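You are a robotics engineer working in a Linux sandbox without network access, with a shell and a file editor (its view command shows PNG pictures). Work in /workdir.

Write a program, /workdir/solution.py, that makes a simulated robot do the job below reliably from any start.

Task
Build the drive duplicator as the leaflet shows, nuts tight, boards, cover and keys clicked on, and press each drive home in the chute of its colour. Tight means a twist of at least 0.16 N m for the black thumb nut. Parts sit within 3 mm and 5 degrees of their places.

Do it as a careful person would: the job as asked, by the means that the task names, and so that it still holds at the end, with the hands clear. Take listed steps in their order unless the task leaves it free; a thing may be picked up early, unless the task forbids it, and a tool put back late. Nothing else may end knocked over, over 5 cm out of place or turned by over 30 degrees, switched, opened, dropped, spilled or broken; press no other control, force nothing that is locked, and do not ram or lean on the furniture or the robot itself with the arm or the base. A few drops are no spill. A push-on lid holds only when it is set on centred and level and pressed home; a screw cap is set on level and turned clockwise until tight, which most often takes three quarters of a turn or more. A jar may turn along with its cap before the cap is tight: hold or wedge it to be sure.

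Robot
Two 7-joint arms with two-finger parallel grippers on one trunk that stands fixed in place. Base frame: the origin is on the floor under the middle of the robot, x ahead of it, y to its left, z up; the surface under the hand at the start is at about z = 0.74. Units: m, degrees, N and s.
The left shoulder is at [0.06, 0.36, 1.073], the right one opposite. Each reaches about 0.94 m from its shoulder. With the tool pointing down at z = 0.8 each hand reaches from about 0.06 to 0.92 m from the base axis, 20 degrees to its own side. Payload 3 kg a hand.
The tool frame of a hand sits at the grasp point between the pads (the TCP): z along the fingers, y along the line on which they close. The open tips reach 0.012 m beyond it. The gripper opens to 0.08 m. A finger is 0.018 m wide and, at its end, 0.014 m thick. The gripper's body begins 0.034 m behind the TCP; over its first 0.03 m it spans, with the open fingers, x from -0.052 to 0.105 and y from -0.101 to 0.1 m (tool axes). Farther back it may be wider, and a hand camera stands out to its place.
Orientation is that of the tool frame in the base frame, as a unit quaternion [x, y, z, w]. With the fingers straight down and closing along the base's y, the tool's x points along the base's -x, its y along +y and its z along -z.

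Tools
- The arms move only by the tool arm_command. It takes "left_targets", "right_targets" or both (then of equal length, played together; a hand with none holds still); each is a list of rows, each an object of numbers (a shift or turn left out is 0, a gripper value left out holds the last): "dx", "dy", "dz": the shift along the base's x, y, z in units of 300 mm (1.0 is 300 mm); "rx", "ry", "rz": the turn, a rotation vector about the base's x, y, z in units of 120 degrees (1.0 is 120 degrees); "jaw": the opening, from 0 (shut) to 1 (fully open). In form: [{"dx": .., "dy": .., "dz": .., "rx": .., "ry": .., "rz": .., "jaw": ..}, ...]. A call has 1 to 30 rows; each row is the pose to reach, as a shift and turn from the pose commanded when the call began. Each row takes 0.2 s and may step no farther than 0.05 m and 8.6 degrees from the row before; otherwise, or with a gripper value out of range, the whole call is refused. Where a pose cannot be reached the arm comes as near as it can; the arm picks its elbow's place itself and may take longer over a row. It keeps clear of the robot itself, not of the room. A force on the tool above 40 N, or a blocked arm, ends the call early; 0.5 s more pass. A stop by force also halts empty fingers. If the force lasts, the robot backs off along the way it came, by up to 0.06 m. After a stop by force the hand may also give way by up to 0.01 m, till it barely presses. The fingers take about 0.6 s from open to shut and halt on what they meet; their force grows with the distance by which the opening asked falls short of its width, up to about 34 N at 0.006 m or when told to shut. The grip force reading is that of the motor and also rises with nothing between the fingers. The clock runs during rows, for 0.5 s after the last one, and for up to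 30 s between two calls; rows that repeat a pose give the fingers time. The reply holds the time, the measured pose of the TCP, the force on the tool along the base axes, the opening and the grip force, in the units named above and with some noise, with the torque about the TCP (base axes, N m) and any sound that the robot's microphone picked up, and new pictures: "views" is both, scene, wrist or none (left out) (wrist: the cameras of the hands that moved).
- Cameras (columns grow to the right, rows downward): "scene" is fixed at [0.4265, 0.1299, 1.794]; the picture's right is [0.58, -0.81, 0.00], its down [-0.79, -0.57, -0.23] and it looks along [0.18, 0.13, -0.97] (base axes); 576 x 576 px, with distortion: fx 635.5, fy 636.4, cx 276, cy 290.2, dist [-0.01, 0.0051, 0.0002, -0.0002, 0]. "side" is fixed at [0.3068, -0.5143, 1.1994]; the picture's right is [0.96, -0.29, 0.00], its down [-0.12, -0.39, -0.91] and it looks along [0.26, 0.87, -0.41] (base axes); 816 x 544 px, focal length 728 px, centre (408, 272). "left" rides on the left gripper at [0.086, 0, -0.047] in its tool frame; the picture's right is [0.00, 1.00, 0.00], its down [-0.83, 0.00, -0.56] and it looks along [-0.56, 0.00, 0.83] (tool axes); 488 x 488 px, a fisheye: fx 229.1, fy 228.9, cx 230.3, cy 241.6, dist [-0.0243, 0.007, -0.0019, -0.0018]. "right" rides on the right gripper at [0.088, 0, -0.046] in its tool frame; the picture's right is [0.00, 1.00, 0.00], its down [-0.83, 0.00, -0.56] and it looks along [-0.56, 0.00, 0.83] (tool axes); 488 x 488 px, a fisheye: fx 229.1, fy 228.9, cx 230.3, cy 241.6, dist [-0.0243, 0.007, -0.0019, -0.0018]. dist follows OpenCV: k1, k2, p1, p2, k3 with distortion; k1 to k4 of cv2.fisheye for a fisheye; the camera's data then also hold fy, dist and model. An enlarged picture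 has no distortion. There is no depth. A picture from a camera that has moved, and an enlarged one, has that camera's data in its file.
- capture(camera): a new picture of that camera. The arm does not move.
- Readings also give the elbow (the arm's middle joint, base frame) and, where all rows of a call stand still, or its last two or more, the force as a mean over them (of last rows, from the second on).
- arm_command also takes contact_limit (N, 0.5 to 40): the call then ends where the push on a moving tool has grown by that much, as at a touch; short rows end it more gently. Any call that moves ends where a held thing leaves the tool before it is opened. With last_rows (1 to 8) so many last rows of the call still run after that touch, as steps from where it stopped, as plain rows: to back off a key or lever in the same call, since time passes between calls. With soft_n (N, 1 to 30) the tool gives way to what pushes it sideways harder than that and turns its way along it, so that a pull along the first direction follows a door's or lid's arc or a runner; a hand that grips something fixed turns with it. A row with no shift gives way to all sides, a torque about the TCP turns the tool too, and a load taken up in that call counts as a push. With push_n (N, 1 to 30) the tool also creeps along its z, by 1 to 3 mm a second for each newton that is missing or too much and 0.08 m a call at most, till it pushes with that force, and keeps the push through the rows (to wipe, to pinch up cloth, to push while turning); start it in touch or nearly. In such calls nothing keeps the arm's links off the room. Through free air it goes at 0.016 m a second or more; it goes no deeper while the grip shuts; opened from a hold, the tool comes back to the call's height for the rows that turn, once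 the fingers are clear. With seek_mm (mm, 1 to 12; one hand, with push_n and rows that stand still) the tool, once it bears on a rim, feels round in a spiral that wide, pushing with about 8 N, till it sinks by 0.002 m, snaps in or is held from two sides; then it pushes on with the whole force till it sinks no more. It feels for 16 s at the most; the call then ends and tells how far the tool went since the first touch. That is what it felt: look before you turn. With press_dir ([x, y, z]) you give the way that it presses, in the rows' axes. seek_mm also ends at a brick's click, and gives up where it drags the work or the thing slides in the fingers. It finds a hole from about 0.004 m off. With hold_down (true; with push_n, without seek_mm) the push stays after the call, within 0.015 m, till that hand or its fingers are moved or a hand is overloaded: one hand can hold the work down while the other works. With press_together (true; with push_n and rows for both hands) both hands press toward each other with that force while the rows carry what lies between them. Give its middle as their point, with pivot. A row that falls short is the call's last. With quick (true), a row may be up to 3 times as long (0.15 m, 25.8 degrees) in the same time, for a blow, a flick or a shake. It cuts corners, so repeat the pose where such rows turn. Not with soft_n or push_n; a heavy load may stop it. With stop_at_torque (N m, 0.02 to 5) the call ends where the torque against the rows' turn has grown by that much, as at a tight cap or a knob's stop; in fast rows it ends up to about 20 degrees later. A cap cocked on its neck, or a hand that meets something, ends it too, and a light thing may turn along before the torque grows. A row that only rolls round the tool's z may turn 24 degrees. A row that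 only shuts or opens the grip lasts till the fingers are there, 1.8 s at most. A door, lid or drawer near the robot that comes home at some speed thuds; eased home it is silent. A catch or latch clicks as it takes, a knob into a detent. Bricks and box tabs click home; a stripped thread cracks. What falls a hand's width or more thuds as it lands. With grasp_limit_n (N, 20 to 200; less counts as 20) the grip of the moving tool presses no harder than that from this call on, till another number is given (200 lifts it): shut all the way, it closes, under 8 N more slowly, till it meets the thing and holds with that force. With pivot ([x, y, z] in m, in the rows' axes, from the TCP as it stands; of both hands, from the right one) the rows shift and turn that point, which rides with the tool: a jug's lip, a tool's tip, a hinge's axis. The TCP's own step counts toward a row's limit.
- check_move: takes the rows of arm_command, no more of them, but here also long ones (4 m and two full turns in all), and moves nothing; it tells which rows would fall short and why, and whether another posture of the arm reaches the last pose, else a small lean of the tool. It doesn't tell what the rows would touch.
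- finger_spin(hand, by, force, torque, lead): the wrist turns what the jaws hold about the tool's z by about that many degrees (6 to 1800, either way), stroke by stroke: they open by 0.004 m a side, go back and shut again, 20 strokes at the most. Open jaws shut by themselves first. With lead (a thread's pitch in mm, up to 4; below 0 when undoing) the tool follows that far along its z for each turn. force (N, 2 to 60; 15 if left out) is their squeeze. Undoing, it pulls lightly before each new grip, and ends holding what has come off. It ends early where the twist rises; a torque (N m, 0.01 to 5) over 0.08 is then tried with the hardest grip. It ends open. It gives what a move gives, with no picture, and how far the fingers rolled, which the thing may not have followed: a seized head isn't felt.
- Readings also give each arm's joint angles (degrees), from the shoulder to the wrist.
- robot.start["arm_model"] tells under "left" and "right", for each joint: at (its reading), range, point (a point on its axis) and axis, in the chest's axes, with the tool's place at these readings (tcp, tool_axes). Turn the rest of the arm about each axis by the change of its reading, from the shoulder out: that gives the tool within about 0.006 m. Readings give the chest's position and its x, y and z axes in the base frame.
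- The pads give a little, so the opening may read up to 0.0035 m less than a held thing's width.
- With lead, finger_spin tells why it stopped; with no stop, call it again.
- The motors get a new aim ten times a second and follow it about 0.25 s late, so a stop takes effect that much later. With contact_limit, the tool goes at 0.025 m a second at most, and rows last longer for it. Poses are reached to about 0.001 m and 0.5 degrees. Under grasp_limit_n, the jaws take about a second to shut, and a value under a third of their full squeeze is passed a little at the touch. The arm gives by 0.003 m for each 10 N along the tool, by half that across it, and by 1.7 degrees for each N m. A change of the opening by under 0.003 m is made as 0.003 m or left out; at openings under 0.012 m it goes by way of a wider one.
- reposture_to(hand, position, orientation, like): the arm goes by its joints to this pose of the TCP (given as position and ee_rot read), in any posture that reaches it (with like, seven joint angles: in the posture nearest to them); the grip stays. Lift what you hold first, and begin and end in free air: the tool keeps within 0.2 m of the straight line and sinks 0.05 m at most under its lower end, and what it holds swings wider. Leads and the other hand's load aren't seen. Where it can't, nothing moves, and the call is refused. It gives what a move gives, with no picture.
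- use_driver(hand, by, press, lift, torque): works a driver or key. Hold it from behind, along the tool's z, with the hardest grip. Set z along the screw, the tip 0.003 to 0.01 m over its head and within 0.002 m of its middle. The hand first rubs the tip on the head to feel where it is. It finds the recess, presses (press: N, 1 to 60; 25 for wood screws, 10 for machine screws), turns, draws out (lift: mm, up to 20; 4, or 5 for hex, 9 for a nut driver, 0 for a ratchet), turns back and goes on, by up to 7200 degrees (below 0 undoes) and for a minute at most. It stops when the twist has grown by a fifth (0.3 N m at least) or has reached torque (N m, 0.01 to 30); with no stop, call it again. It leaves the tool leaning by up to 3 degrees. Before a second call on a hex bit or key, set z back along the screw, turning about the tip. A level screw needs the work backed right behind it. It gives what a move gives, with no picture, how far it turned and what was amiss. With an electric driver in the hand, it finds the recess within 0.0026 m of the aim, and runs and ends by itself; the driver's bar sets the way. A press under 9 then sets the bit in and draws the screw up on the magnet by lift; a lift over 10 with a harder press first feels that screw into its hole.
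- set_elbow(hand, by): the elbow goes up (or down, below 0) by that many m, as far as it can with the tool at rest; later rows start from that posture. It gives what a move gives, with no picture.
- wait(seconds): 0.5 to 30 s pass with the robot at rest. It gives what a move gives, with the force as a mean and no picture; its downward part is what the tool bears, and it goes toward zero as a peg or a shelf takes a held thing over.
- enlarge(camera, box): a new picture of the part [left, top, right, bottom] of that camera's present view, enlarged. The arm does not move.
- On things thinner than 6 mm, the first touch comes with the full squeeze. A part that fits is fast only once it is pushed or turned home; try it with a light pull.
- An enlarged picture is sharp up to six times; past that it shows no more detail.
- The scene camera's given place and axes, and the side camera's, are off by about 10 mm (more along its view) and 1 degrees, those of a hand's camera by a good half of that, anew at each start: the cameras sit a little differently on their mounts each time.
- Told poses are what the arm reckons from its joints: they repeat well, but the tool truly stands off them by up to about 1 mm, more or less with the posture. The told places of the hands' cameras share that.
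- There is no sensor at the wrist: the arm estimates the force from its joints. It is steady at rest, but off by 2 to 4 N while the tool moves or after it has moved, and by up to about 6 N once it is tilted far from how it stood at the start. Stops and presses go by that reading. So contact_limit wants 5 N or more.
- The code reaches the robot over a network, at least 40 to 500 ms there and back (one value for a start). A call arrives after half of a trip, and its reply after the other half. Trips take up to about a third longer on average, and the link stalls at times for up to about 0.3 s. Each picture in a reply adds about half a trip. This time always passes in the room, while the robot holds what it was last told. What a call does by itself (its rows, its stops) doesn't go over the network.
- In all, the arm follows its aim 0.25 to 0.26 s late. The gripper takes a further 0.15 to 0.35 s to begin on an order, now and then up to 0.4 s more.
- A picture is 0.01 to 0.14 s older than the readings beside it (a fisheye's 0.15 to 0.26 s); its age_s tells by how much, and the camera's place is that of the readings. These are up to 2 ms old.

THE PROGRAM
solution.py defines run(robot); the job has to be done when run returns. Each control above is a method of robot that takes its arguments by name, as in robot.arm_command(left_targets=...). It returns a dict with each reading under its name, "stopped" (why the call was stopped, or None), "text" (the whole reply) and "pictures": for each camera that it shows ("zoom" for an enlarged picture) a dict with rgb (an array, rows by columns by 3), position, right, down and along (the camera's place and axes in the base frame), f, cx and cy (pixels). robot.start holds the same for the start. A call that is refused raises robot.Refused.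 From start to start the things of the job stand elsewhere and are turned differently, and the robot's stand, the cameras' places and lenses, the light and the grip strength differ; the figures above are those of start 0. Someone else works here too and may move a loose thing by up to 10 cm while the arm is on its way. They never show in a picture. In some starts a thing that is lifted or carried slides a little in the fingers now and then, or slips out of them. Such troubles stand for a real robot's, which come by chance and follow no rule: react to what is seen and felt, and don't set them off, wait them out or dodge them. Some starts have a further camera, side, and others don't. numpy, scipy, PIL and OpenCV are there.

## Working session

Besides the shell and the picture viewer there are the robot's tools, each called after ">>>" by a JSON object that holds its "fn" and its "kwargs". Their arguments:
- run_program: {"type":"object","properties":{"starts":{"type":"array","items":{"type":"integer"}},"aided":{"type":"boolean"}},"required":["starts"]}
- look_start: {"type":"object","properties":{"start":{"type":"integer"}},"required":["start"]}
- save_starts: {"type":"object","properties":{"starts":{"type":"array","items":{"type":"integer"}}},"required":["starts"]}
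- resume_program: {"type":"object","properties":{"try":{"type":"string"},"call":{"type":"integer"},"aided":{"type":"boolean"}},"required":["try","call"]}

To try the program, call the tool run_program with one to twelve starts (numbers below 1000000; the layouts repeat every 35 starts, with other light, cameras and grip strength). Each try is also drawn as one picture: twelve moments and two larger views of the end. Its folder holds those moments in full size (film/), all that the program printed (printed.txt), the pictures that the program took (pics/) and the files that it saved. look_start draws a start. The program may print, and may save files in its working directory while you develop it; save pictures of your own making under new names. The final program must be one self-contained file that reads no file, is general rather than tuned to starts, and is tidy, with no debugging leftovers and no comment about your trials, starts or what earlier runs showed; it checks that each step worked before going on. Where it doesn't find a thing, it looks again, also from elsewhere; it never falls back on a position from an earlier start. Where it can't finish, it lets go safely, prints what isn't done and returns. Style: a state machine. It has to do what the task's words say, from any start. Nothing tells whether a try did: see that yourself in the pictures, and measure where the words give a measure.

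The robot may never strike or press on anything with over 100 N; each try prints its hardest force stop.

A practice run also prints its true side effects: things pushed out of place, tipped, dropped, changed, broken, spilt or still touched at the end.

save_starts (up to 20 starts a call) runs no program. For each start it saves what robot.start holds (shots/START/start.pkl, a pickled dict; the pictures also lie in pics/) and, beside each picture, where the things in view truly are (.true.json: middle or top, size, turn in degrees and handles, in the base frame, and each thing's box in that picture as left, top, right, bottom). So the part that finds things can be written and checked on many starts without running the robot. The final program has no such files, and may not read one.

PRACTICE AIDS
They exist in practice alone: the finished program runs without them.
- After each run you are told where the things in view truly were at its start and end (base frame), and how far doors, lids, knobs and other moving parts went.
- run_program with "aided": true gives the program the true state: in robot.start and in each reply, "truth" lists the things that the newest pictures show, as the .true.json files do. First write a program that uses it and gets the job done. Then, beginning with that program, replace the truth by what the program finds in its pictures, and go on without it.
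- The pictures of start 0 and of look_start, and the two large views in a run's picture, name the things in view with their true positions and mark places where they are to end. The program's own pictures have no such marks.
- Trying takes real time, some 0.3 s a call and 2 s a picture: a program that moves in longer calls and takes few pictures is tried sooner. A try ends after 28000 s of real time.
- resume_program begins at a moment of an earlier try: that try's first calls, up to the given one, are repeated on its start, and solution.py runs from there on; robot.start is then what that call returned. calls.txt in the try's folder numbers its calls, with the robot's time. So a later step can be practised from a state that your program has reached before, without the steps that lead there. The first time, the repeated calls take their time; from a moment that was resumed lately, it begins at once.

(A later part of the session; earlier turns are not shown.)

View /workdir/v/scenes0.png

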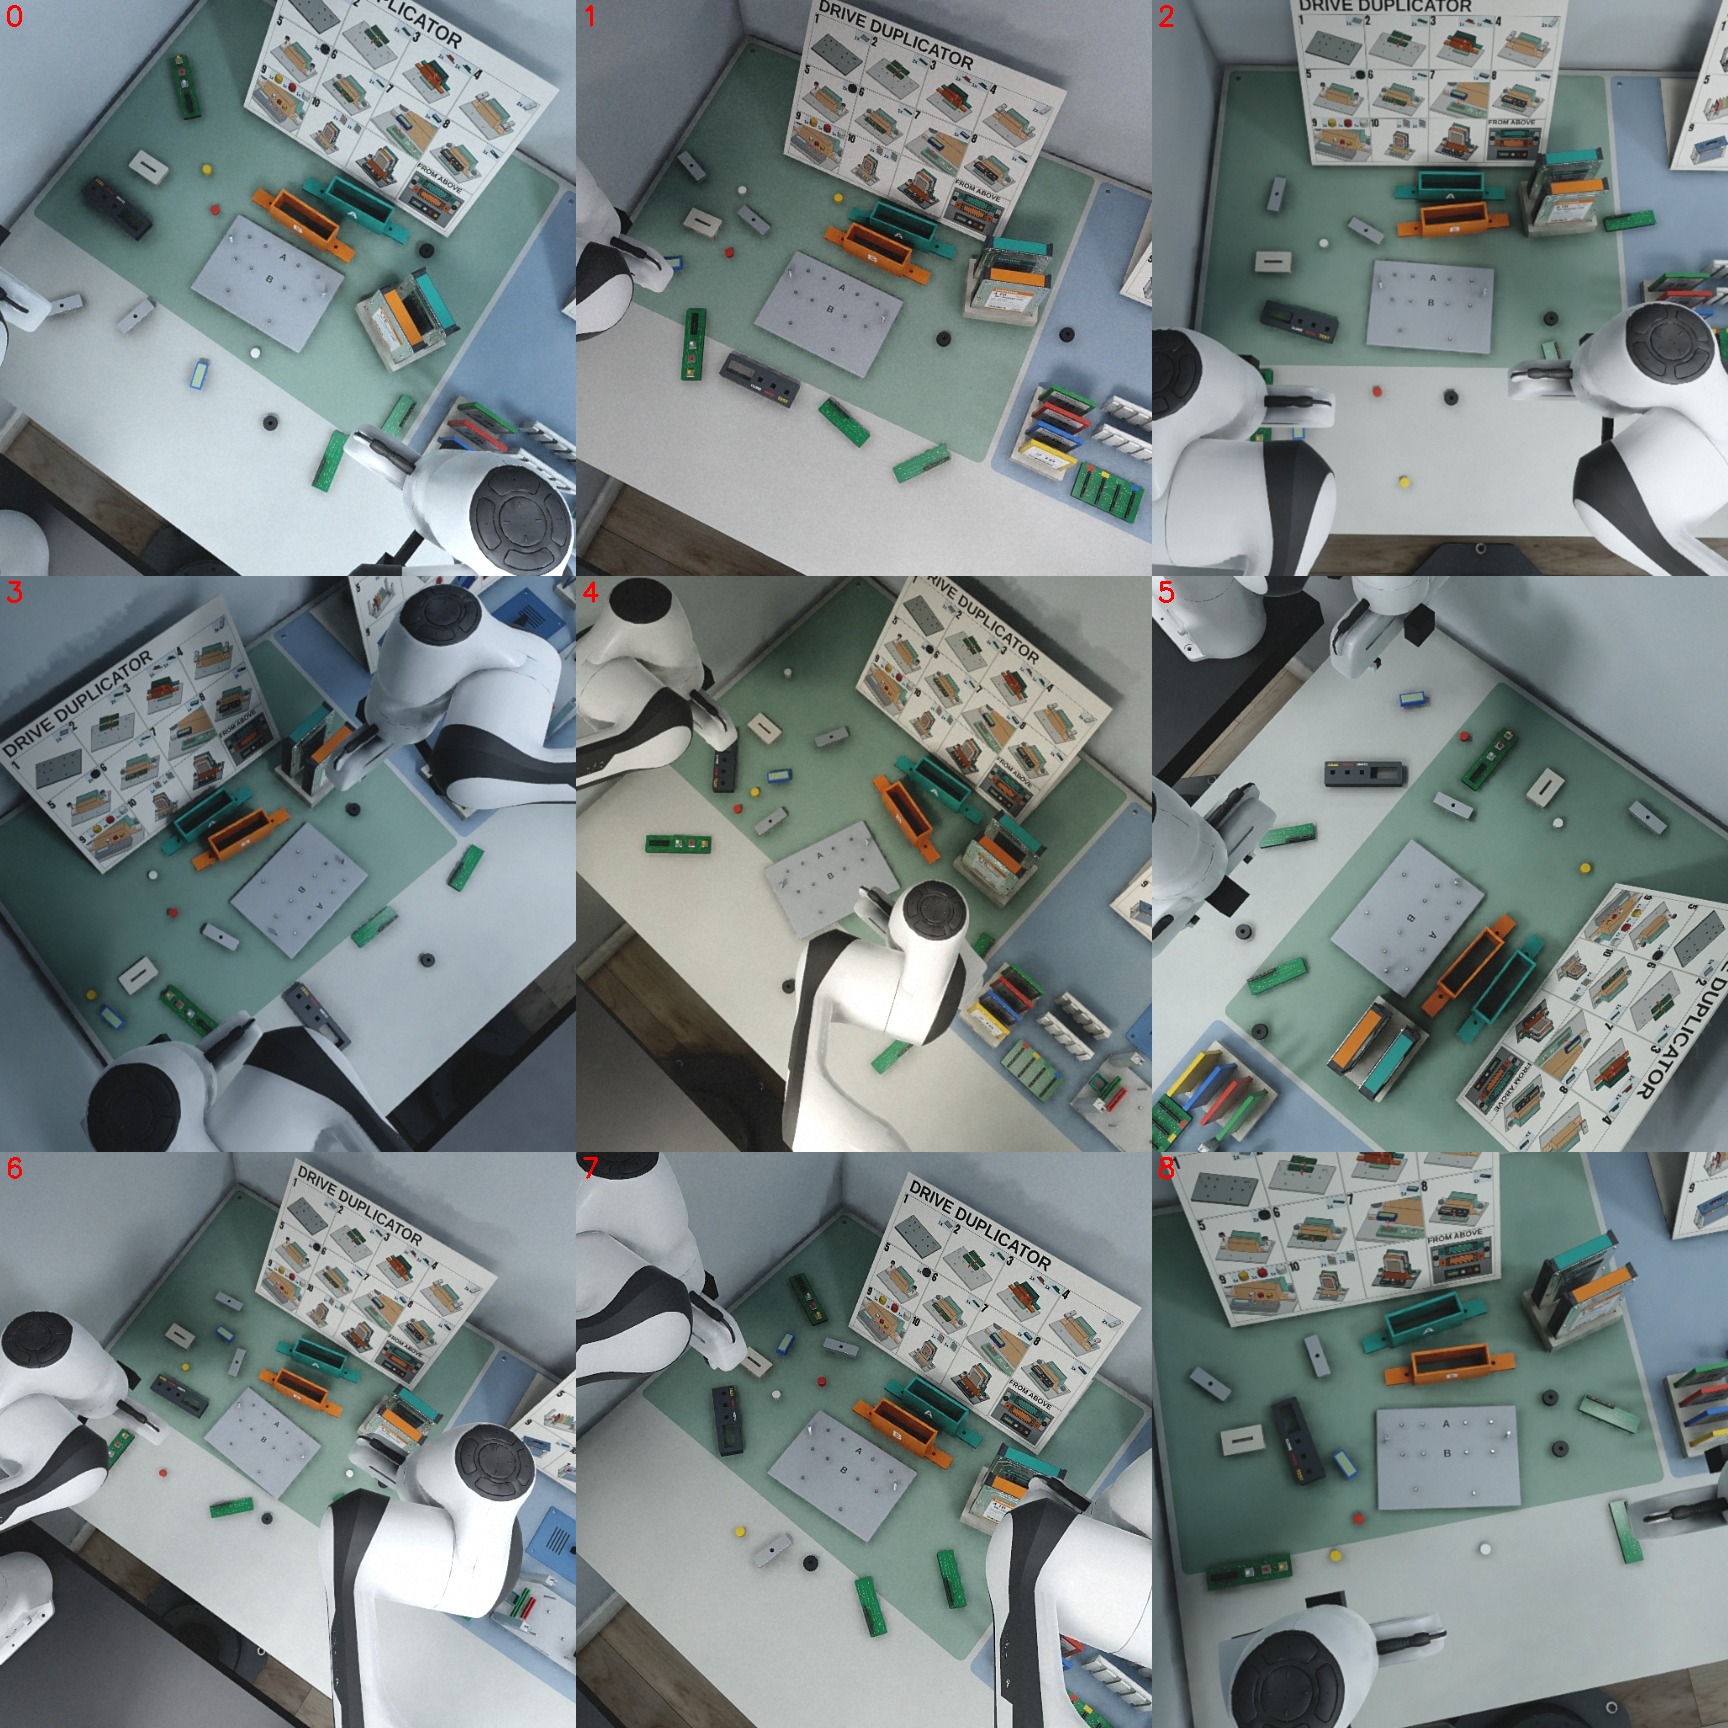

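```bash
cd /workdir; cat > dev/truth.py <<'E'
import json,glob,os
def truth(s):
    out=[]
    for f in glob.glob(f'/workdir/shots/{s}/pics/*.true.json'):
        for t in json.load(open(f))['things']:
            if not any(o['name']==t['name'] and o['centre']==t['centre'] for o in out): out.append(t)
    return out
E
python3 -c "
import sys; sys.path.insert(0,'dev')
from truth import truth
import collections, numpy as np
D=collections.defaultdict(list)
for s in range(35):
    for t in truth(s): D[t['name']].append((s,*t['centre'],t['yaw'],t['tilt'],*t['size']))
for k,v in D.items():
    v=np.array(v); print(k,len(v),'x',v[:,1].min(),v[:,1].max(),'y',v[:,2].min(),v[:,2].max(),'z',v[:,3].min(),v[:,3].max(),'tilt',v[:,5].max(),'size',v[:,6:].min(0),v[:,6:].max(0))
for k in ['duplicator base','orange drive chute','teal drive chute','source drive','target drive']:
    print(k,[(int(a[0]),a[1],a[2],a[4]) for a in D[k]])
"
cat > solution.py <<'E'
import numpy as np, cv2, pickle
def proj(c,p):
    d=np.array(p)-c['position']
    x,y,z=d@c['right'],d@c['down'],d@c['along']
    return c['cx']+c['f']*x/z,c['cy']+c['f']*y/z
def run(robot):
    s=robot.start
    c=s['pictures']['scene']
    print([t['name'] for t in s.get('truth',[])])
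    print(s.get('truth'))
    # leaflet tiles
    for (l,t) in [(210,0),(290,10),(370,40),(420,70),(200,80),(280,100),(360,120),(380,160)]:
        r=robot.enlarge(camera='scene',box=[l,t,l+96,t+96])
        print(r['text'], {k:(v if k!='rgb' else v.shape) for k,v in r['pictures']['zoom'].items()})
    r=robot.enlarge(camera='scene',box=[200,0,500,260])
    print(r['text'], {k:(v if k!='rgb' else v.shape) for k,v in r['pictures']['zoom'].items()})
    r=robot.enlarge(camera='left',box=[100,250,250,400])
    print(r['text'], {k:(v if k!='rgb' else v.shape) for k,v in r['pictures']['zoom'].items()})
E
```

```text
duplicator base 35 x 0.444 0.687 y 0.01 0.275 z 0.759 0.759 tilt 0.0 size [0.208 0.15  0.039] [0.208 0.15  0.039]
orange drive chute 35 x 0.727 0.824 y 0.053 0.283 z 0.766 0.766 tilt 0.0 size [0.196 0.035 0.052] [0.196 0.035 0.052]
teal drive chute 35 x 0.804 0.918 y 0.079 0.246 z 0.766 0.766 tilt 0.0 size [0.196 0.035 0.052] [0.196 0.035 0.052]
clamp bar 70 x 0.402 0.937 y 0.178 0.578 z 0.747 0.747 tilt 0.0 size [0.02  0.064 0.015] [0.02  0.064 0.015]
connector board 70 x 0.365 0.821 y -0.216 0.21 z 0.747 0.747 tilt 0.0 size [0.09  0.026 0.015] [0.09  0.026 0.015]
target drive 35 x 0.674 0.863 y -0.169 0.072 z 0.817 0.817 tilt 0.0 size [0.102 0.026 0.147] [0.102 0.026 0.147]
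source drive 35 x 0.719 0.914 y -0.172 0.047 z 0.817 0.817 tilt 0.0 size [0.102 0.026 0.147] [0.102 0.026 0.147]
black thumb nut 70 x 0.388 0.917 y -0.256 0.313 z 0.746 0.746 tilt 0.0 size [0.024 0.024 0.012] [0.024 0.024 0.012]
switch board 35 x 0.385 0.907 y 0.231 0.598 z 0.751 0.751 tilt 0.0 size [0.12  0.032 0.022] [0.12  0.032 0.022]
display module 35 x 0.414 0.843 y 0.168 0.546 z 0.748 0.748 tilt 0.0 size [0.042 0.018 0.017] [0.042 0.018 0.017]
switch cover 35 x 0.337 0.922 y 0.137 0.556 z 0.748 0.748 tilt 0.0 size [0.127 0.039 0.016] [0.127 0.039 0.016]
white key cap 35 x 0.45 0.853 y -0.074 0.525 z 0.746 0.746 tilt 0.0 size [0.015 0.015 0.011] [0.015 0.015 0.011]
red key cap 35 x 0.416 0.857 y 0.036 0.549 z 0.746 0.746 tilt 0.0 size [0.015 0.015 0.011] [0.015 0.015 0.011]
duplicator base [(0, 0.637, 0.275, -87.0), (1, 0.68, 0.134, -92.0), (2, 0.66, 0.135, -94.0), (3, 0.628, 0.144, 98.0), (4, 0.608, 0.104, -19.0), (5, 0.641, 0.149, -90.0), (6, 0.591, 0.118, -95.0), (7, 0.674, 0.193, -85.0), (8, 0.653, 0.116, -99.0), (9, 0.656, 0.122, -86.0), (10, 0.669, 0.14, -90.0), (11, 0.666, 0.106, -95.0), (12, 0.656, 0.01, 0.0), (13, 0.63, 0.149, -87.0), (14, 0.66, 0.167, -81.0), (15, 0.523, 0.097, -60.0), (16, 0.63, 0.17, -99.0), (17, 0.648, 0.173, -90.0), (18, 0.615, 0.162, -90.0), (19, 0.644, 0.121, -92.0), (20, 0.647, 0.173, -90.0), (21, 0.604, 0.163, -9.0), (22, 0.444, 0.168, -173.0), (23, 0.67, 0.129, -87.0), (24, 0.612, 0.228, -97.0), (25, 0.6, 0.088, -87.0), (26, 0.659, 0.169, -90.0), (27, 0.629, 0.169, -94.0), (28, 0.601, 0.159, -95.0), (29, 0.6, 0.095, -83.0), (30, 0.671, 0.093, -93.0), (31, 0.537, 0.086, 3.0), (32, 0.615, 0.162, -90.0), (33, 0.687, 0.228, -92.0), (34, 0.628, 0.157, -96.0)]
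orange drive chute [(0, 0.751, 0.283, -90.0), (1, 0.81, 0.105, -92.0), (2, 0.809, 0.097, -83.0), (3, 0.767, 0.166, -98.0), (4, 0.789, 0.086, -104.0), (5, 0.762, 0.149, -94.0), (6, 0.727, 0.111, -83.0), (7, 0.798, 0.163, -85.0), (8, 0.784, 0.086, -93.0), (9, 0.798, 0.053, -99.0), (10, 0.824, 0.12, -90.0), (11, 0.812, 0.119, -91.0), (12, 0.802, 0.104, -92.0), (13, 0.763, 0.108, -92.0), (14, 0.813, 0.217, -89.0), (15, 0.801, 0.165, -81.0), (16, 0.755, 0.152, -90.0), (17, 0.787, 0.132, -85.0), (18, 0.745, 0.154, -83.0), (19, 0.792, 0.095, -94.0), (20, 0.759, 0.163, -92.0), (21, 0.754, 0.15, -91.0), (22, 0.75, 0.15, -82.0), (23, 0.799, 0.151, -95.0), (24, 0.755, 0.194, -86.0), (25, 0.755, 0.102, -90.0), (26, 0.792, 0.204, -84.0), (27, 0.758, 0.115, -85.0), (28, 0.735, 0.153, -95.0), (29, 0.747, 0.154, -86.0), (30, 0.799, 0.057, 98.0), (31, 0.798, 0.078, 88.0), (32, 0.745, 0.177, 94.0), (33, 0.816, 0.232, -88.0), (34, 0.754, 0.153, -88.0)]
teal drive chute [(0, 0.825, 0.225, -85.0), (1, 0.868, 0.083, -89.0), (2, 0.871, 0.102, -90.0), (3, 0.835, 0.192, -92.0), (4, 0.876, 0.08, -85.0), (5, 0.823, 0.152, -90.0), (6, 0.81, 0.119, -79.0), (7, 0.867, 0.147, -87.0), (8, 0.859, 0.11, -81.0), (9, 0.874, 0.092, -87.0), (10, 0.918, 0.171, -84.0), (11, 0.871, 0.101, -90.0), (12, 0.874, 0.12, -96.0), (13, 0.824, 0.151, -89.0), (14, 0.871, 0.202, -90.0), (15, 0.868, 0.097, -90.0), (16, 0.817, 0.174, -94.0), (17, 0.875, 0.246, 87.0), (18, 0.814, 0.155, -89.0), (19, 0.862, 0.083, -89.0), (20, 0.822, 0.168, -90.0), (21, 0.822, 0.16, -96.0), (22, 0.83, 0.166, -92.0), (23, 0.868, 0.187, 85.0), (24, 0.817, 0.194, -92.0), (25, 0.822, 0.128, -89.0), (26, 0.882, 0.156, -90.0), (27, 0.836, 0.19, -88.0), (28, 0.804, 0.139, -92.0), (29, 0.814, 0.101, -95.0), (30, 0.883, 0.079, -93.0), (31, 0.87, 0.112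, -89.0), (32, 0.815, 0.17, -93.0), (33, 0.872, 0.2, -90.0), (34, 0.831, 0.129, 90.0)]
source drive [(0, 0.719, 0.047, -119.0), (1, 0.858, -0.107, -73.0), (2, 0.868, -0.083, -83.0), (3, 0.811, -0.023, -84.0), (4, 0.856, -0.098, -90.0), (5, 0.758, -0.033, -89.0), (6, 0.793, -0.102, -94.0), (7, 0.822, -0.047, -76.0), (8, 0.867, -0.107, -75.0), (9, 0.82, -0.156, -93.0), (10, 0.914, -0.069, -102.0), (11, 0.855, -0.146, -90.0), (12, 0.87, -0.114, -88.0), (13, 0.772, -0.117, -73.0), (14, 0.85, -0.027, -82.0), (15, 0.767, -0.145, -120.0), (16, 0.791, -0.057, -87.0), (17, 0.828, -0.057, -67.0), (18, 0.787, -0.046, -104.0), (19, 0.858, -0.103, -93.0), (20, 0.812, -0.022, -88.0), (21, 0.827, -0.037, -85.0), (22, 0.813, -0.04, -102.0), (23, 0.832, -0.172, -94.0), (24, 0.814, 0.01, -86.0), (25, 0.796, -0.077, -78.0), (26, 0.817, -0.098, -58.0), (27, 0.775, -0.095, -114.0), (28, 0.815, -0.04, -90.0), (29, 0.83, -0.081, -91.0), (30, 0.855, -0.152, -81.0), (31, 0.867, -0.122, -89.0), (32, 0.812, -0.045, -111.0), (33, 0.761, -0.017, -105.0), (34, 0.79, -0.051, -54.0)]
target drive [(0, 0.674, 0.072, -119.0), (1, 0.809, -0.122, -73.0), (2, 0.816, -0.09, -83.0), (3, 0.759, -0.029, -84.0), (4, 0.804, -0.098, -90.0), (5, 0.706, -0.034, -89.0), (6, 0.742, -0.098, -94.0), (7, 0.772, -0.059, -76.0), (8, 0.817, -0.12, -75.0), (9, 0.768, -0.153, -93.0), (10, 0.863, -0.058, -102.0), (11, 0.803, -0.146, -90.0), (12, 0.818, -0.116, -88.0), (13, 0.722, -0.132, -73.0), (14, 0.798, -0.035, -82.0), (15, 0.722, -0.119, -120.0), (16, 0.739, -0.06, -87.0), (17, 0.78, -0.077, -67.0), (18, 0.737, -0.033, -104.0), (19, 0.806, -0.1, -93.0), (20, 0.76, -0.024, -88.0), (21, 0.775, -0.042, -85.0), (22, 0.762, -0.029, -102.0), (23, 0.78, -0.169, -94.0), (24, 0.762, 0.007, -86.0), (25, 0.745, -0.089, -78.0), (26,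 0.772, -0.126, -58.0), (27, 0.728, -0.074, -114.0), (28, 0.763, -0.041, -90.0), (29, 0.778, -0.08, -91.0), (30, 0.803, -0.16, -81.0), (31, 0.815, -0.122, -89.0), (32, 0.764, -0.027, -111.0), (33, 0.711, -0.004, -105.0), (34, 0.748, -0.082, -54.0)]
```

>>> {"fn": "run_program", "kwargs": {"starts": [1], "aided": true}}

```text
start 1: the program ran to its end; ended at 4 s after 10 calls; force stops 0; side effects: none; picture: runs/003_start1/film.png
truly, at the start (base frame, m): duplicator base middle [0.68, 0.134, 0.759], turned -92.0 degrees; orange drive chute middle [0.81, 0.105, 0.766], turned -92.0 degrees; teal drive chute middle [0.868, 0.083, 0.766], turned -89.0 degrees; clamp bar middle [0.775, 0.327, 0.747], turned 164.0 degrees; clamp bar middle [0.824, 0.479, 0.747], turned -25.0 degrees; connector board middle [0.518, -0.105, 0.747], turned 140.0 degrees; target drive middle [0.809, -0.122, 0.817], turned -73.0 degrees; connector board middle [0.524, 0.032, 0.747], turned -107.0 degrees; source drive middle [0.858, -0.107, 0.817], turned -73.0 degrees; black thumb nut middle [0.719, -0.058, 0.746], turned -22.0 degrees; black thumb nut middle [0.814, -0.241, 0.746], turned 39.0 degrees; switch board middle [0.535, 0.313, 0.751], turned -155.0 degrees; display module middle [0.64, 0.418, 0.748], turned -58.0 degrees; switch cover middle [0.527, 0.185, 0.748], turned -90.0 degrees; white key cap middle [0.821, 0.375, 0.746], turned 112.0 degrees; red key cap middle [0.704, 0.338, 0.746], turned -166.0 degrees
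truly, at the end (base frame, m): duplicator base middle [0.68, 0.134, 0.759], turned -92.0 degrees; orange drive chute middle [0.81, 0.105, 0.766], turned -92.0 degrees; teal drive chute middle [0.868, 0.083, 0.766], turned -89.0 degrees; clamp bar middle [0.775, 0.327, 0.747], turned 164.0 degrees; clamp bar middle [0.824, 0.479, 0.747], turned -25.0 degrees; connector board middle [0.518, -0.105, 0.747], turned 140.0 degrees; target drive middle [0.809, -0.122, 0.817], turned -73.0 degrees; connector board middle [0.524, 0.032, 0.747], turned -107.0 degrees; source drive middle [0.858, -0.107, 0.817], turned -73.0 degrees; black thumb nut middle [0.719, -0.058, 0.746], turned -22.0 degrees; black thumb nut middle [0.814, -0.241, 0.746], turned 39.0 degrees; switch board middle [0.535, 0.313, 0.751], turned -155.0 degrees; display module middle [0.64, 0.418, 0.748], turned -58.0 degrees; switch cover middle [0.527, 0.185, 0.748], turned -90.0 degrees; white key cap middle [0.821, 0.375, 0.746], turned 112.0 degrees; red key cap middle [0.704, 0.338, 0.746], turned -166.0 degrees
: 1677.5, 'age_s': 0.098, 'rgb': (576, 576, 3)}
5.98 times; it has an f, cx and cy of its own {'position': array([ 0.3449, -0.0629,  1.9031]), 'right': array([ 0.4285, -0.9035,  0.    ]), 'down': array([-0.849 , -0.4026, -0.3421]), 'along': array([ 0.3091,  0.1466, -0.9397]), 'f': 4329.6, 'cx': -562.5, 'cy': 1497.0, 'age_s': 0.052, 'rgb': (576, 576, 3)}
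5.98 times; it has an f, cx and cy of its own {'position': array([ 0.3449, -0.0629,  1.9031]), 'right': array([ 0.4285, -0.9035,  0.    ]), 'down': array([-0.849 , -0.4026, -0.3421]), 'along': array([ 0.3091,  0.1466, -0.9397]), 'f': 4329.6, 'cx': -862.1, 'cy': 1317.8, 'age_s': 0.069, 'rgb': (576, 576, 3)}
6.00 times; it has an f, cx and cy of its own {'position': array([ 0.3449, -0.0629,  1.9031]), 'right': array([ 0.4285, -0.9035,  0.    ]), 'down': array([-0.849 , -0.4026, -0.3421]), 'along': array([ 0.3091,  0.1466, -0.9397]), 'f': 4341.0, 'cx': 455.7, 'cy': 1259.7, 'age_s': 0.039, 'rgb': (576, 576, 3)}
6.00 times; it has an f, cx and cy of its own {'position': array([ 0.3449, -0.0629,  1.9031]), 'right': array([ 0.4285, -0.9035,  0.    ]), 'down': array([-0.849 , -0.4026, -0.3421]), 'along': array([ 0.3091,  0.1466, -0.9397]), 'f': 4341.0, 'cx': -24.3, 'cy': 1139.8, 'age_s': 0.046, 'rgb': (576, 576, 3)}
5.98 times; it has an f, cx and cy of its own {'position': array([ 0.3449, -0.0629,  1.9031]), 'right': array([ 0.4285, -0.9035,  0.    ]), 'down': array([-0.849 , -0.4026, -0.3421]), 'along': array([ 0.3091,  0.1466, -0.9397]), 'f': 4333.4, 'cx': -503.1, 'cy': 1018.9, 'age_s': 0.053, 'rgb': (576, 576, 3)}
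5.98 times; it has an f, cx and cy of its own {'position': array([ 0.3449, -0.0629,  1.9031]), 'right': array([ 0.4285, -0.9035,  0.    ]), 'down': array([-0.849 , -0.4026, -0.3421]), 'along': array([ 0.3091,  0.1466, -0.9397]), 'f': 4333.4, 'cx': -622.5, 'cy': 779.7, 'age_s': 0.05, 'rgb': (576, 576, 3)}
1.92 times; it has an f, cx and cy of its own {'position': array([ 0.3449, -0.0629,  1.9031]), 'right': array([ 0.4285, -0.9035,  0.    ]), 'down': array([-0.849 , -0.4026, -0.3421]), 'along': array([ 0.3091,  0.1466, -0.9397]), 'f': 1387.0, 'cx': 145.7, 'cy': 580.5, 'age_s': 0.058, 'rgb': (576, 576, 3)}
2.22 times; it has an f, cx and cy of its own {'position': array([0.4615, 0.392 , 1.028 ]), 'right': array([-1.0e-04,  1.0e+00, -1.5e-03]), 'down': array([0.8275, 0.0009, 0.5614]), 'along': array([ 0.5614, -0.0012, -0.8275]), 'f': 508.2, 'cx': 425.4, 'cy': -18.8, 'age_s': 0.241, 'rgb': (488, 488, 3)}
```

```bash
cd /workdir; ls -R runs | head -60; cat runs/003_start1/calls.txt; head -c 2500 runs/003_start1/printed.txt
```

```text
runs:
003_start1

runs/003_start1:
calls.txt
film
film.png
pics
printed.txt
solution.py

runs/003_start1/film:
00_0s.png
01_0s.png
02_0s.png
03_0s.png
04_0s.png
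05_0s.png
06_4s.png
07_4s.png
08_4s.png
09_4s.png
10_4s.png
11_4s.png

runs/003_start1/pics:
000_left.json
000_left.png
000_right.json
000_right.png
000_scene.json
000_scene.png
000_side.json
000_side.png
001_zoom.json
001_zoom.png
002_zoom.json
002_zoom.png
003_zoom.json
003_zoom.png
004_zoom.json
004_zoom.png
005_zoom.json
005_zoom.png
006_zoom.json
006_zoom.png
007_zoom.json
007_zoom.png
008_zoom.json
008_zoom.png
009_zoom.json
009_zoom.png
010_zoom.json
010_zoom.png
1 0.2 s enlarge
2 0.5 s enlarge
3 1.0 s enlarge
4 1.3 s enlarge
5 1.7 s enlarge
6 2.0 s enlarge
7 2.4 s enlarge
8 2.7 s enlarge
9 3.0 s enlarge
10 3.4 s enlarge
['duplicator base', 'orange drive chute', 'teal drive chute', 'clamp bar', 'clamp bar', 'connector board', 'target drive', 'connector board', 'source drive', 'black thumb nut', 'black thumb nut', 'switch board', 'display module', 'switch cover', 'white key cap', 'red key cap']
[{'name': 'duplicator base', 'centre': [0.68, 0.134, 0.759], 'size': [0.208, 0.15, 0.039], 'yaw': -92.0, 'tilt': 0, 'foot_top_z': [0.74, 0.779]}, {'name': 'orange drive chute', 'centre': [0.81, 0.105, 0.766], 'size': [0.196, 0.035, 0.052], 'yaw': -92.0, 'tilt': 0, 'foot_top_z': [0.74, 0.792]}, {'name': 'teal drive chute', 'centre': [0.868, 0.083, 0.766], 'size': [0.196, 0.035, 0.052], 'yaw': -89.0, 'tilt': 0, 'foot_top_z': [0.74, 0.792]}, {'name': 'clamp bar', 'centre': [0.775, 0.327, 0.747], 'size': [0.02, 0.064, 0.015], 'yaw': 164.0, 'tilt': 0, 'foot_top_z': [0.74, 0.755]}, {'name': 'clamp bar', 'centre': [0.824, 0.479, 0.747], 'size': [0.02, 0.064, 0.015], 'yaw': -25.0, 'tilt': 0, 'foot_top_z': [0.74, 0.755]}, {'name': 'connector board', 'centre': [0.518, -0.105, 0.747], 'size': [0.09, 0.026, 0.015], 'yaw': 140.0, 'tilt': 0, 'foot_top_z': [0.74, 0.755]}, {'name': 'target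 drive', 'centre': [0.809, -0.122, 0.817], 'size': [0.102, 0.026, 0.147], 'yaw': -73.0, 'tilt': 0, 'foot_top_z': [0.744, 0.891]}, {'name': 'connector board', 'centre': [0.524, 0.032, 0.747], 'size': [0.09, 0.026, 0.015], 'yaw': -107.0, 'tilt': 0, 'foot_top_z': [0.74, 0.755]}, {'name': 'source drive', 'centre': [0.858, -0.107, 0.817], 'size': [0.102, 0.026, 0.147], 'yaw': -73.0, 'tilt': 0, 'foot_top_z': [0.744, 0.891]}, {'name': 'black thumb nut', 'centre': [0.719, -0.058, 0.746], 'size': [0.024, 0.024, 0.012], 'yaw': -22.0, 'tilt': 0, 'foot_top_z': [0.74, 0.752]}, {'name': 'black thumb nut', 'centre': [0.814, -0.241, 0.746], 'size': [0.024, 0.024, 0.012], 'yaw': 39.0, 'tilt': 0, 'foot_top_z': [0.74, 0.752]}, {'name': 'switch board', 'centre': [0.535, 0.313, 0.751], 'size': [0.12, 0.032, 0.022], 'yaw': -155.0, 'tilt': 0, 'foot_top_z': [0.74, 0.762]}, {'name': 'display module', 'centre': [0.64, 0.418, 0.748], 'size': [0.042, 0.018, 0.017], 'yaw': -58.0, 'tilt': 0, 'foot_top_z': [0.74, 0.757]}, {'name': 'switch cover', 'centre': [0.527, 0.185, 0.748], 'size': [0.127, 0.039, 0.016], 'yaw': -90.0, 'tilt': 0, 'foot_top_z': [0.74, 0.756]}, {'name': 'white key cap', 'centre': [0.821, 0.375, 0.746], 'size': [0.015, 0.015, 0.011], 'yaw': 112.0, 'tilt': 0, 'foot_top_z': [0.74, 0.751]}, {'name': 'red key cap', 'centre': [0.704
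```

```bash
cd /workdir; cat > dev/mont.py <<'E'
import sys,cv2,numpy as np
def mont(files,cols,out,size=None,label=True):
    ims=[cv2.imread(f) if isinstance(f,str) else f for f in files]
    if size: ims=[cv2.resize(i,(size,int(size*i.shape[0]/i.shape[1])),interpolation=cv2.INTER_AREA if size<i.shape[1] else cv2.INTER_CUBIC) for i in ims]
    h=max(i.shape[0] for i in ims); w=max(i.shape[1] for i in ims)
    rows=(len(ims)+cols-1)//cols
    M=np.zeros((rows*h,cols*w,3),np.uint8)
    for k,i in enumerate(ims):
        M[k//cols*h:k//cols*h+i.shape[0],k%cols*w:k%cols*w+i.shape[1]]=i
        if label and isinstance(files[k],str): cv2.putText(M,files[k].split('/')[-1][:-4],(k%cols*w+3,k//cols*h+14),0,0.5,(255,0,255),1)
    cv2.imwrite(out,M)
if __name__=='__main__':
    mont(sys.argv[4:],int(sys.argv[2]),sys.argv[1],int(sys.argv[3]) or None)
E
python3 dev/mont.py v/a.png 3 0 runs/003_start1/pics/00[1-9]_zoom.png
```

```text
(no output)
```

View /workdir/v/a.png

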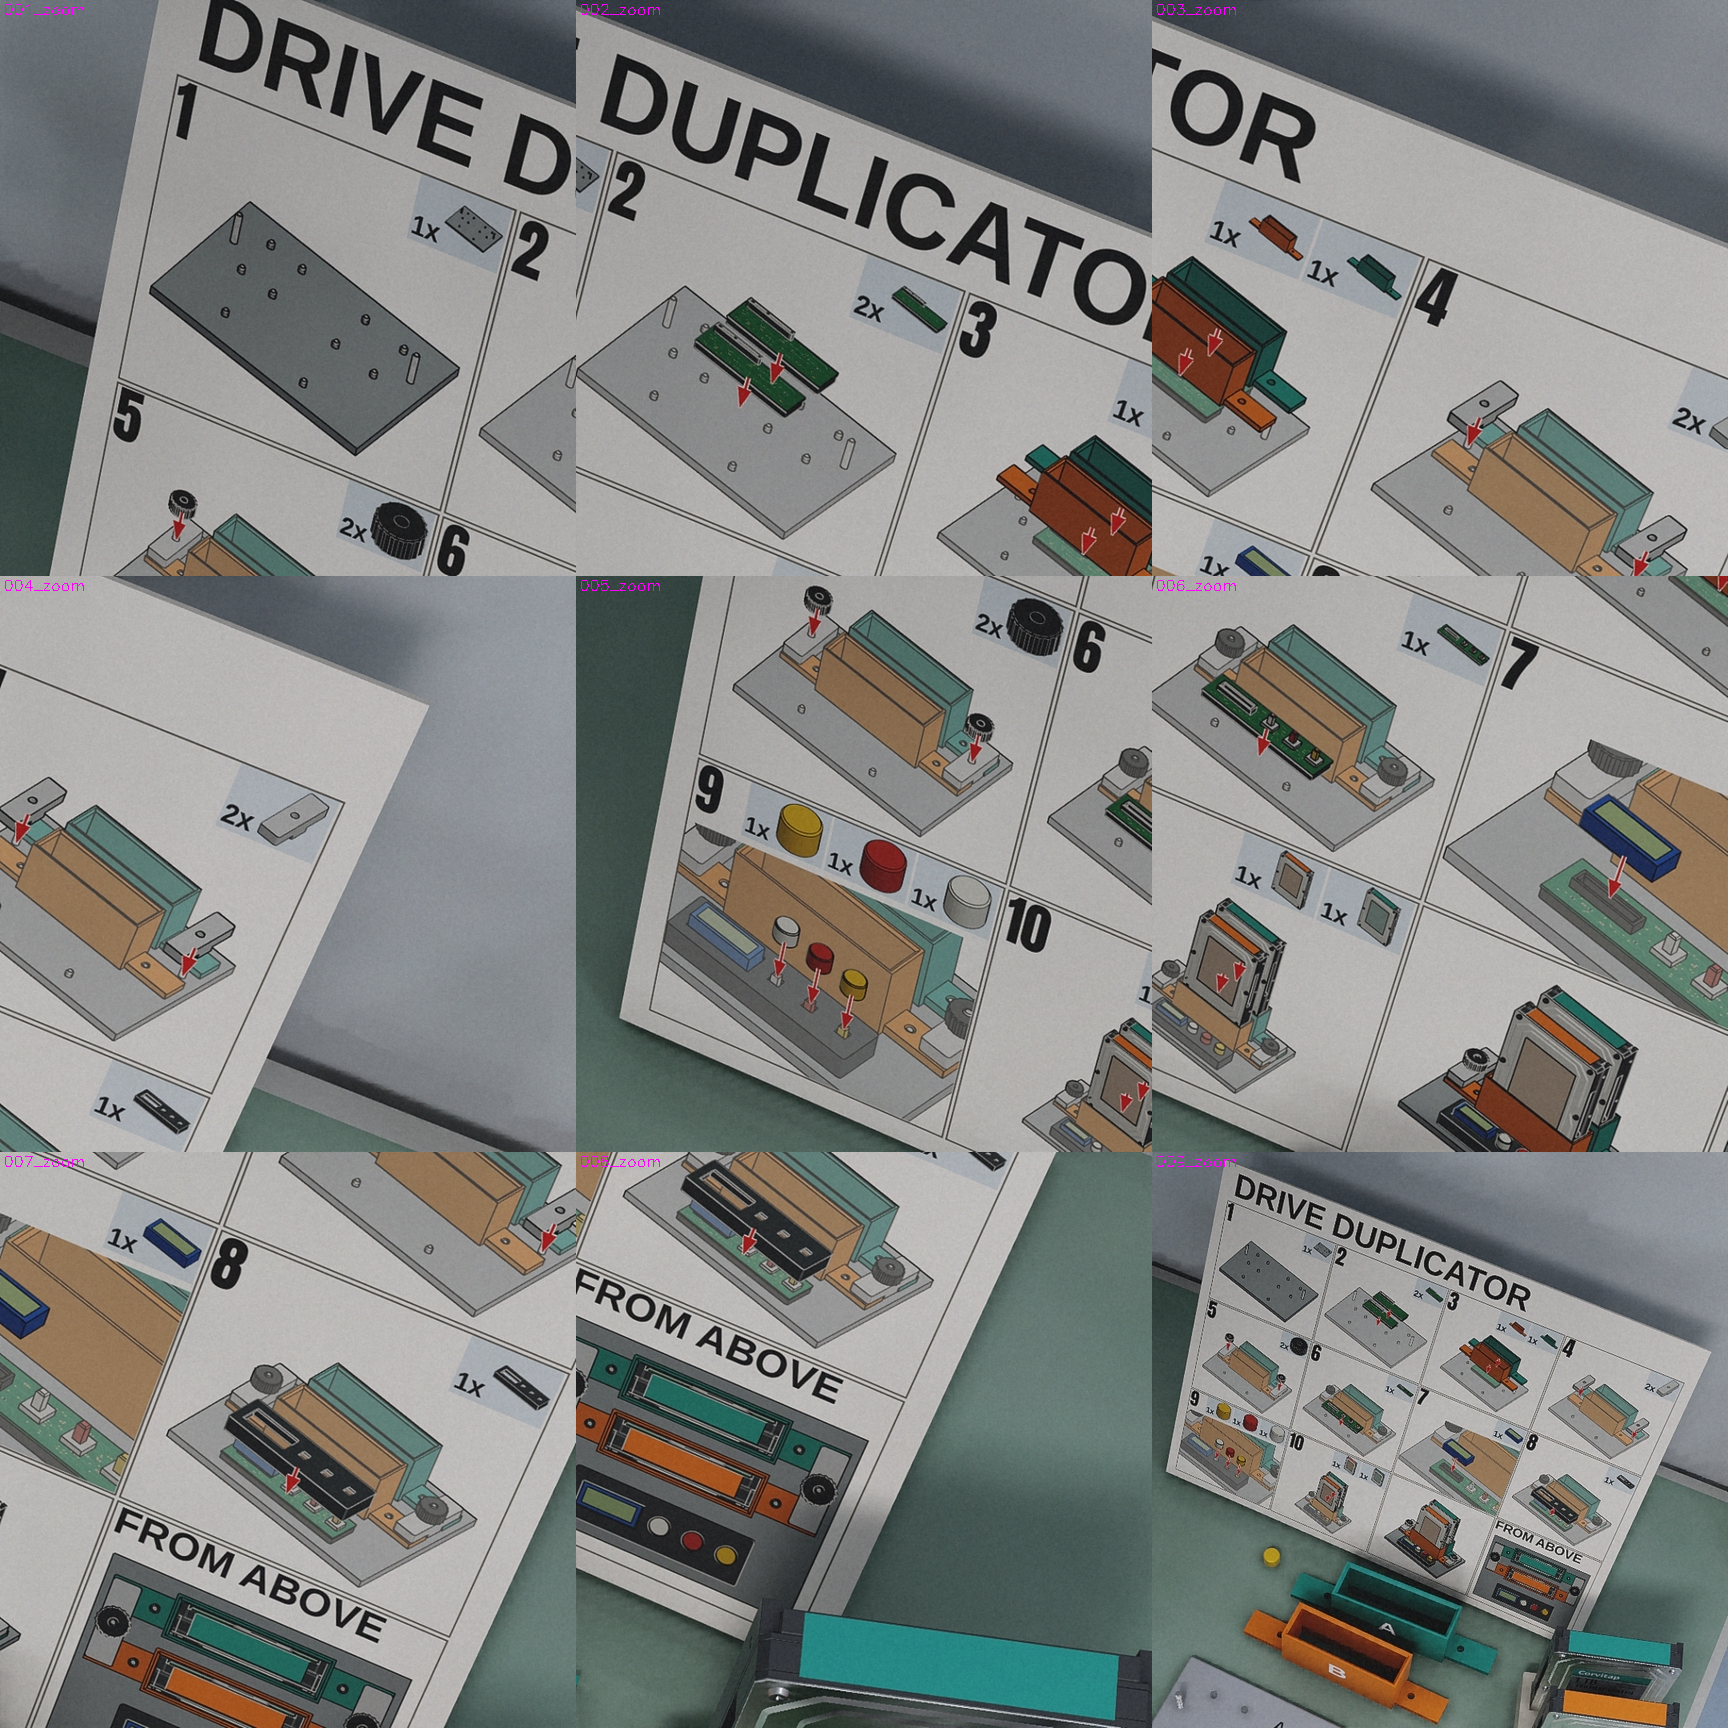

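```bash
cd /workdir; python3 -c "
import sys; sys.path.insert(0,'dev')
from truth import truth
import numpy as np
for s in range(35):
    o=[]
    for t in truth(s):
        c=np.array(t['centre'][:2]); l=np.hypot(*(c-[.06,.36])); r=np.hypot(*(c-[.06,-.36]))
        if t['name']=='duplicator base': b='base L%.2f R%.2f'%(l,r)
        elif min(l,r)>0.79: o.append('%s:%s%.3f'%(''.join(w[:3] for w in t['name'].split()[:2]),'L' if l<r else 'R',min(l,r)))
    print(s,b,' '.join(o))
"
cat > solution.py <<'E'
import numpy as np, cv2, pickle
def proj(c,p):
    d=np.array(p)-c['position']
    x,y,z=d@c['right'],d@c['down'],d@c['along']
    return c['cx']+c['f']*x/z,c['cy']+c['f']*y/z
def run(robot):
    s=robot.start
    T=s['truth']
    for cam in ['scene','side']:
        c=s['pictures'][cam]
        H,W=c['rgb'].shape[:2]
        for t in T+[dict(name='slot',centre=[0.745,0.40,0.75],size=[.05,.05,.02])]:
            u,v=proj(c,t['centre'])
            d=np.linalg.norm(np.array(t['centre'])-c['position'])
            h=max(48 if cam=='scene' else 45,0.62*max(t['size'])*c['f']/d+8)
            w=h*W/H
            u=np.clip(u,w,W-w); v=np.clip(v,h,H-h)
            r=robot.enlarge(camera=cam,box=[int(u-w),int(v-h),int(u+w),int(v+h)])
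            print(cam,t['name'],r['text'][:12])
E
```

```text
0 base L0.58 R0.86 blathu:L0.818 swiboa:L0.819
1 base L0.66 R0.79 oradri:L0.792 teadri:L0.854 soudri:R0.837
2 base L0.64 R0.78 oradri:L0.794 teadri:L0.851 clabar:L0.802 tardri:R0.803 soudri:R0.854
3 base L0.61 R0.76 teadri:L0.793 soudri:R0.823
4 base L0.60 R0.72 teadri:L0.863 soudri:R0.838 whikey:L0.799
5 base L0.62 R0.77 teadri:L0.791 clabar:L0.802
6 base L0.58 R0.71 
7 base L0.64 R0.83 teadri:L0.835 clabar:L0.800 soudri:R0.824 swiboa:L0.855
8 base L0.64 R0.76 teadri:L0.837 tardri:R0.794 soudri:R0.846
9 base L0.64 R0.77 oradri:L0.799 teadri:L0.857 clabar:L0.822
10 base L0.65 R0.79 oradri:L0.801 teadri:L0.879 tardri:R0.858 soudri:R0.902 swicov:L0.801
11 base L0.66 R0.76 teadri:L0.851 soudri:R0.823
12 base L0.69 R0.70 teadri:L0.849 tardri:R0.796 soudri:R0.847 redkey:L0.798
13 base L0.61 R0.76 teadri:L0.792
14 base L0.63 R0.80 teadri:L0.826 clabar:L0.790 tardri:R0.806 soudri:R0.857
15 base L0.53 R0.65 teadri:L0.850 clabar:L0.802 blathu:L0.810 swicov:L0.864
16 base L0.60 R0.78 soudri:R0.791
17 base L0.62 R0.79 teadri:L0.823 clabar:L0.864 soudri:R0.826 blathu:R0.883 redkey:L0.802
18 base L0.59 R0.76 soudri:R0.792
19 base L0.63 R0.76 teadri:L0.848 tardri:R0.790 soudri:R0.838
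20 base L0.62 R0.79 soudri:R0.824 blathu:R0.880 blathu:R0.812
21 base L0.58 R0.75 soudri:R0.832
22 base L0.43 R0.65 teadri:L0.794 soudri:R0.818
23 base L0.65 R0.78 teadri:L0.826 clabar:L0.811 soudri:R0.795 swicov:L0.809
24 base L0.57 R0.81 soudri:L0.831
25 base L0.60 R0.70 teadri:L0.797
26 base L0.63 R0.80 teadri:L0.847 soudri:R0.801
27 base L0.60 R0.78 teadri:L0.794 blathu:R0.879
28 base L0.58 R0.75 soudri:R0.820
29 base L0.60 R0.71 teadri:L0.797 soudri:R0.819
30 base L0.67 R0.76 oradri:L0.799 teadri:L0.870 clabar:L0.809 soudri:R0.822
31 base L0.55 R0.65 oradri:L0.790 teadri:L0.847 clabar:L0.804 clabar:L0.878 tardri:R0.792 soudri:R0.841
32 base L0.59 R0.76 soudri:R0.815
33 base L0.64 R0.86 teadri:L0.828
34 base L0.60 R0.77 teadri:L0.805 soudri:R0.793 dismod:L0.794
```

>>> {"fn": "run_program", "kwargs": {"starts": [1], "aided": true}}

```text
start 1: the program ran to its end; ended at 13 s after 34 calls; force stops 0; side effects: none; picture: runs/004_start1/film.png
truly, at the start (base frame, m): duplicator base middle [0.68, 0.134, 0.759], turned -92.0 degrees; orange drive chute middle [0.81, 0.105, 0.766], turned -92.0 degrees; teal drive chute middle [0.868, 0.083, 0.766], turned -89.0 degrees; clamp bar middle [0.775, 0.327, 0.747], turned 164.0 degrees; clamp bar middle [0.824, 0.479, 0.747], turned -25.0 degrees; connector board middle [0.518, -0.105, 0.747], turned 140.0 degrees; target drive middle [0.809, -0.122, 0.817], turned -73.0 degrees; connector board middle [0.524, 0.032, 0.747], turned -107.0 degrees; source drive middle [0.858, -0.107, 0.817], turned -73.0 degrees; black thumb nut middle [0.719, -0.058, 0.746], turned -22.0 degrees; black thumb nut middle [0.814, -0.241, 0.746], turned 39.0 degrees; switch board middle [0.535, 0.313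, 0.751], turned -155.0 degrees; display module middle [0.64, 0.418, 0.748], turned -58.0 degrees; switch cover middle [0.527, 0.185, 0.748], turned -90.0 degrees; white key cap middle [0.821, 0.375, 0.746], turned 112.0 degrees; red key cap middle [0.704, 0.338, 0.746], turned -166.0 degrees
truly, at the end (base frame, m): duplicator base middle [0.68, 0.134, 0.759], turned -92.0 degrees; orange drive chute middle [0.81, 0.105, 0.766], turned -92.0 degrees; teal drive chute middle [0.868, 0.083, 0.766], turned -89.0 degrees; clamp bar middle [0.775, 0.327, 0.747], turned 164.0 degrees; clamp bar middle [0.824, 0.479, 0.747], turned -25.0 degrees; connector board middle [0.518, -0.105, 0.747], turned 140.0 degrees; target drive middle [0.809, -0.122, 0.817], turned -73.0 degrees; connector board middle [0.524, 0.032, 0.747], turned -107.0 degrees; source drive middle [0.858, -0.107, 0.817], turned -73.0 degrees; black thumb nut middle [0.719, -0.058, 0.746], turned -22.0 degrees; black thumb nut middle [0.814, -0.241, 0.746], turned 39.0 degrees; switch board middle [0.535, 0.313, 0.751], turned -155.0 degrees; display module middle [0.64, 0.418, 0.748], turned -58.0 degrees; switch cover middle [0.527, 0.185, 0.748], turned -90.0 degrees; white key cap middle [0.821, 0.375, 0.746], turned 112.0 degrees; red key cap middle [0.704, 0.338, 0.746], turned -166.0 degrees
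scene duplicator base 3.37 times; 
scene orange drive chute 3.64 times; 
scene teal drive chute 3.69 times; 
scene clamp bar 6.00 times; 
scene clamp bar 5.99 times; 
scene connector board 5.99 times; 
scene target drive 4.53 times; 
scene connector board 6.00 times; 
scene source drive 4.56 times; 
scene black thumb nut 6.00 times; 
scene black thumb nut 5.98 times; 
scene switch board 5.53 times; 
scene display module 5.99 times; 
scene switch cover 5.19 times; 
scene white key cap 6.00 times; 
scene red key cap 6.00 times; 
scene slot 6.00 times; 
side duplicator base 3.11 times; 
side orange drive chute 3.41 times; 
side teal drive chute 3.47 times; 
side clamp bar 6.04 times; 
side clamp bar 6.04 times; 
side connector board 5.26 times; 
side target drive 3.92 times; 
side connector board 5.75 times; 
side source drive 4.06 times; 
side black thumb nut 6.04 times; 
side black thumb nut 6.04 times; 
side switch board 5.28 times; 
side display module 6.04 times; 
side switch cover 4.69 times; 
side white key cap 6.04 times; 
side red key cap 6.04 times; 
side slot 6.04 times;
```

```bash
cd /workdir; P=runs/004_start1/pics; python3 dev/mont.py v/a.png 3 0 $P/001_zoom.png $P/002_zoom.png $P/004_zoom.png $P/008_zoom.png $P/012_zoom.png $P/014_zoom.png $P/013_zoom.png $P/017_zoom.png $P/007_zoom.png;  python3 dev/mont.py v/b.png 3 640 $P/018_zoom.png $P/019_zoom.png $P/021_zoom.png $P/025_zoom.png $P/029_zoom.png $P/031_zoom.png $P/030_zoom.png $P/027_zoom.png $P/024_zoom.png
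```

```text
[ WARN:0@0.071] global loadsave.cpp:275 findDecoder imread_('runs/004_start1/pics/031_zoom.png'): can't open/read file: check file path/integrity
Traceback (most recent call last):
  File "/workdir/dev/mont.py", line 13, in <module>
    mont(sys.argv[4:],int(sys.argv[2]),sys.argv[1],int(sys.argv[3]) or None)
    ~~~~^^^^^^^^^^^^^^^^^^^^^^^^^^^^^^^^^^^^^^^^^^^^^^^^^^^^^^^^^^^^^^^^^^^^
  File "/workdir/dev/mont.py", line 4, in mont
    if size: ims=[cv2.resize(i,(size,int(size*i.shape[0]/i.shape[1])),interpolation=cv2.INTER_AREA if size<i.shape[1] else cv2.INTER_CUBIC) for i in ims]
                                              ^^^^^^^
AttributeError: 'NoneType' object has no attribute 'shape'
```

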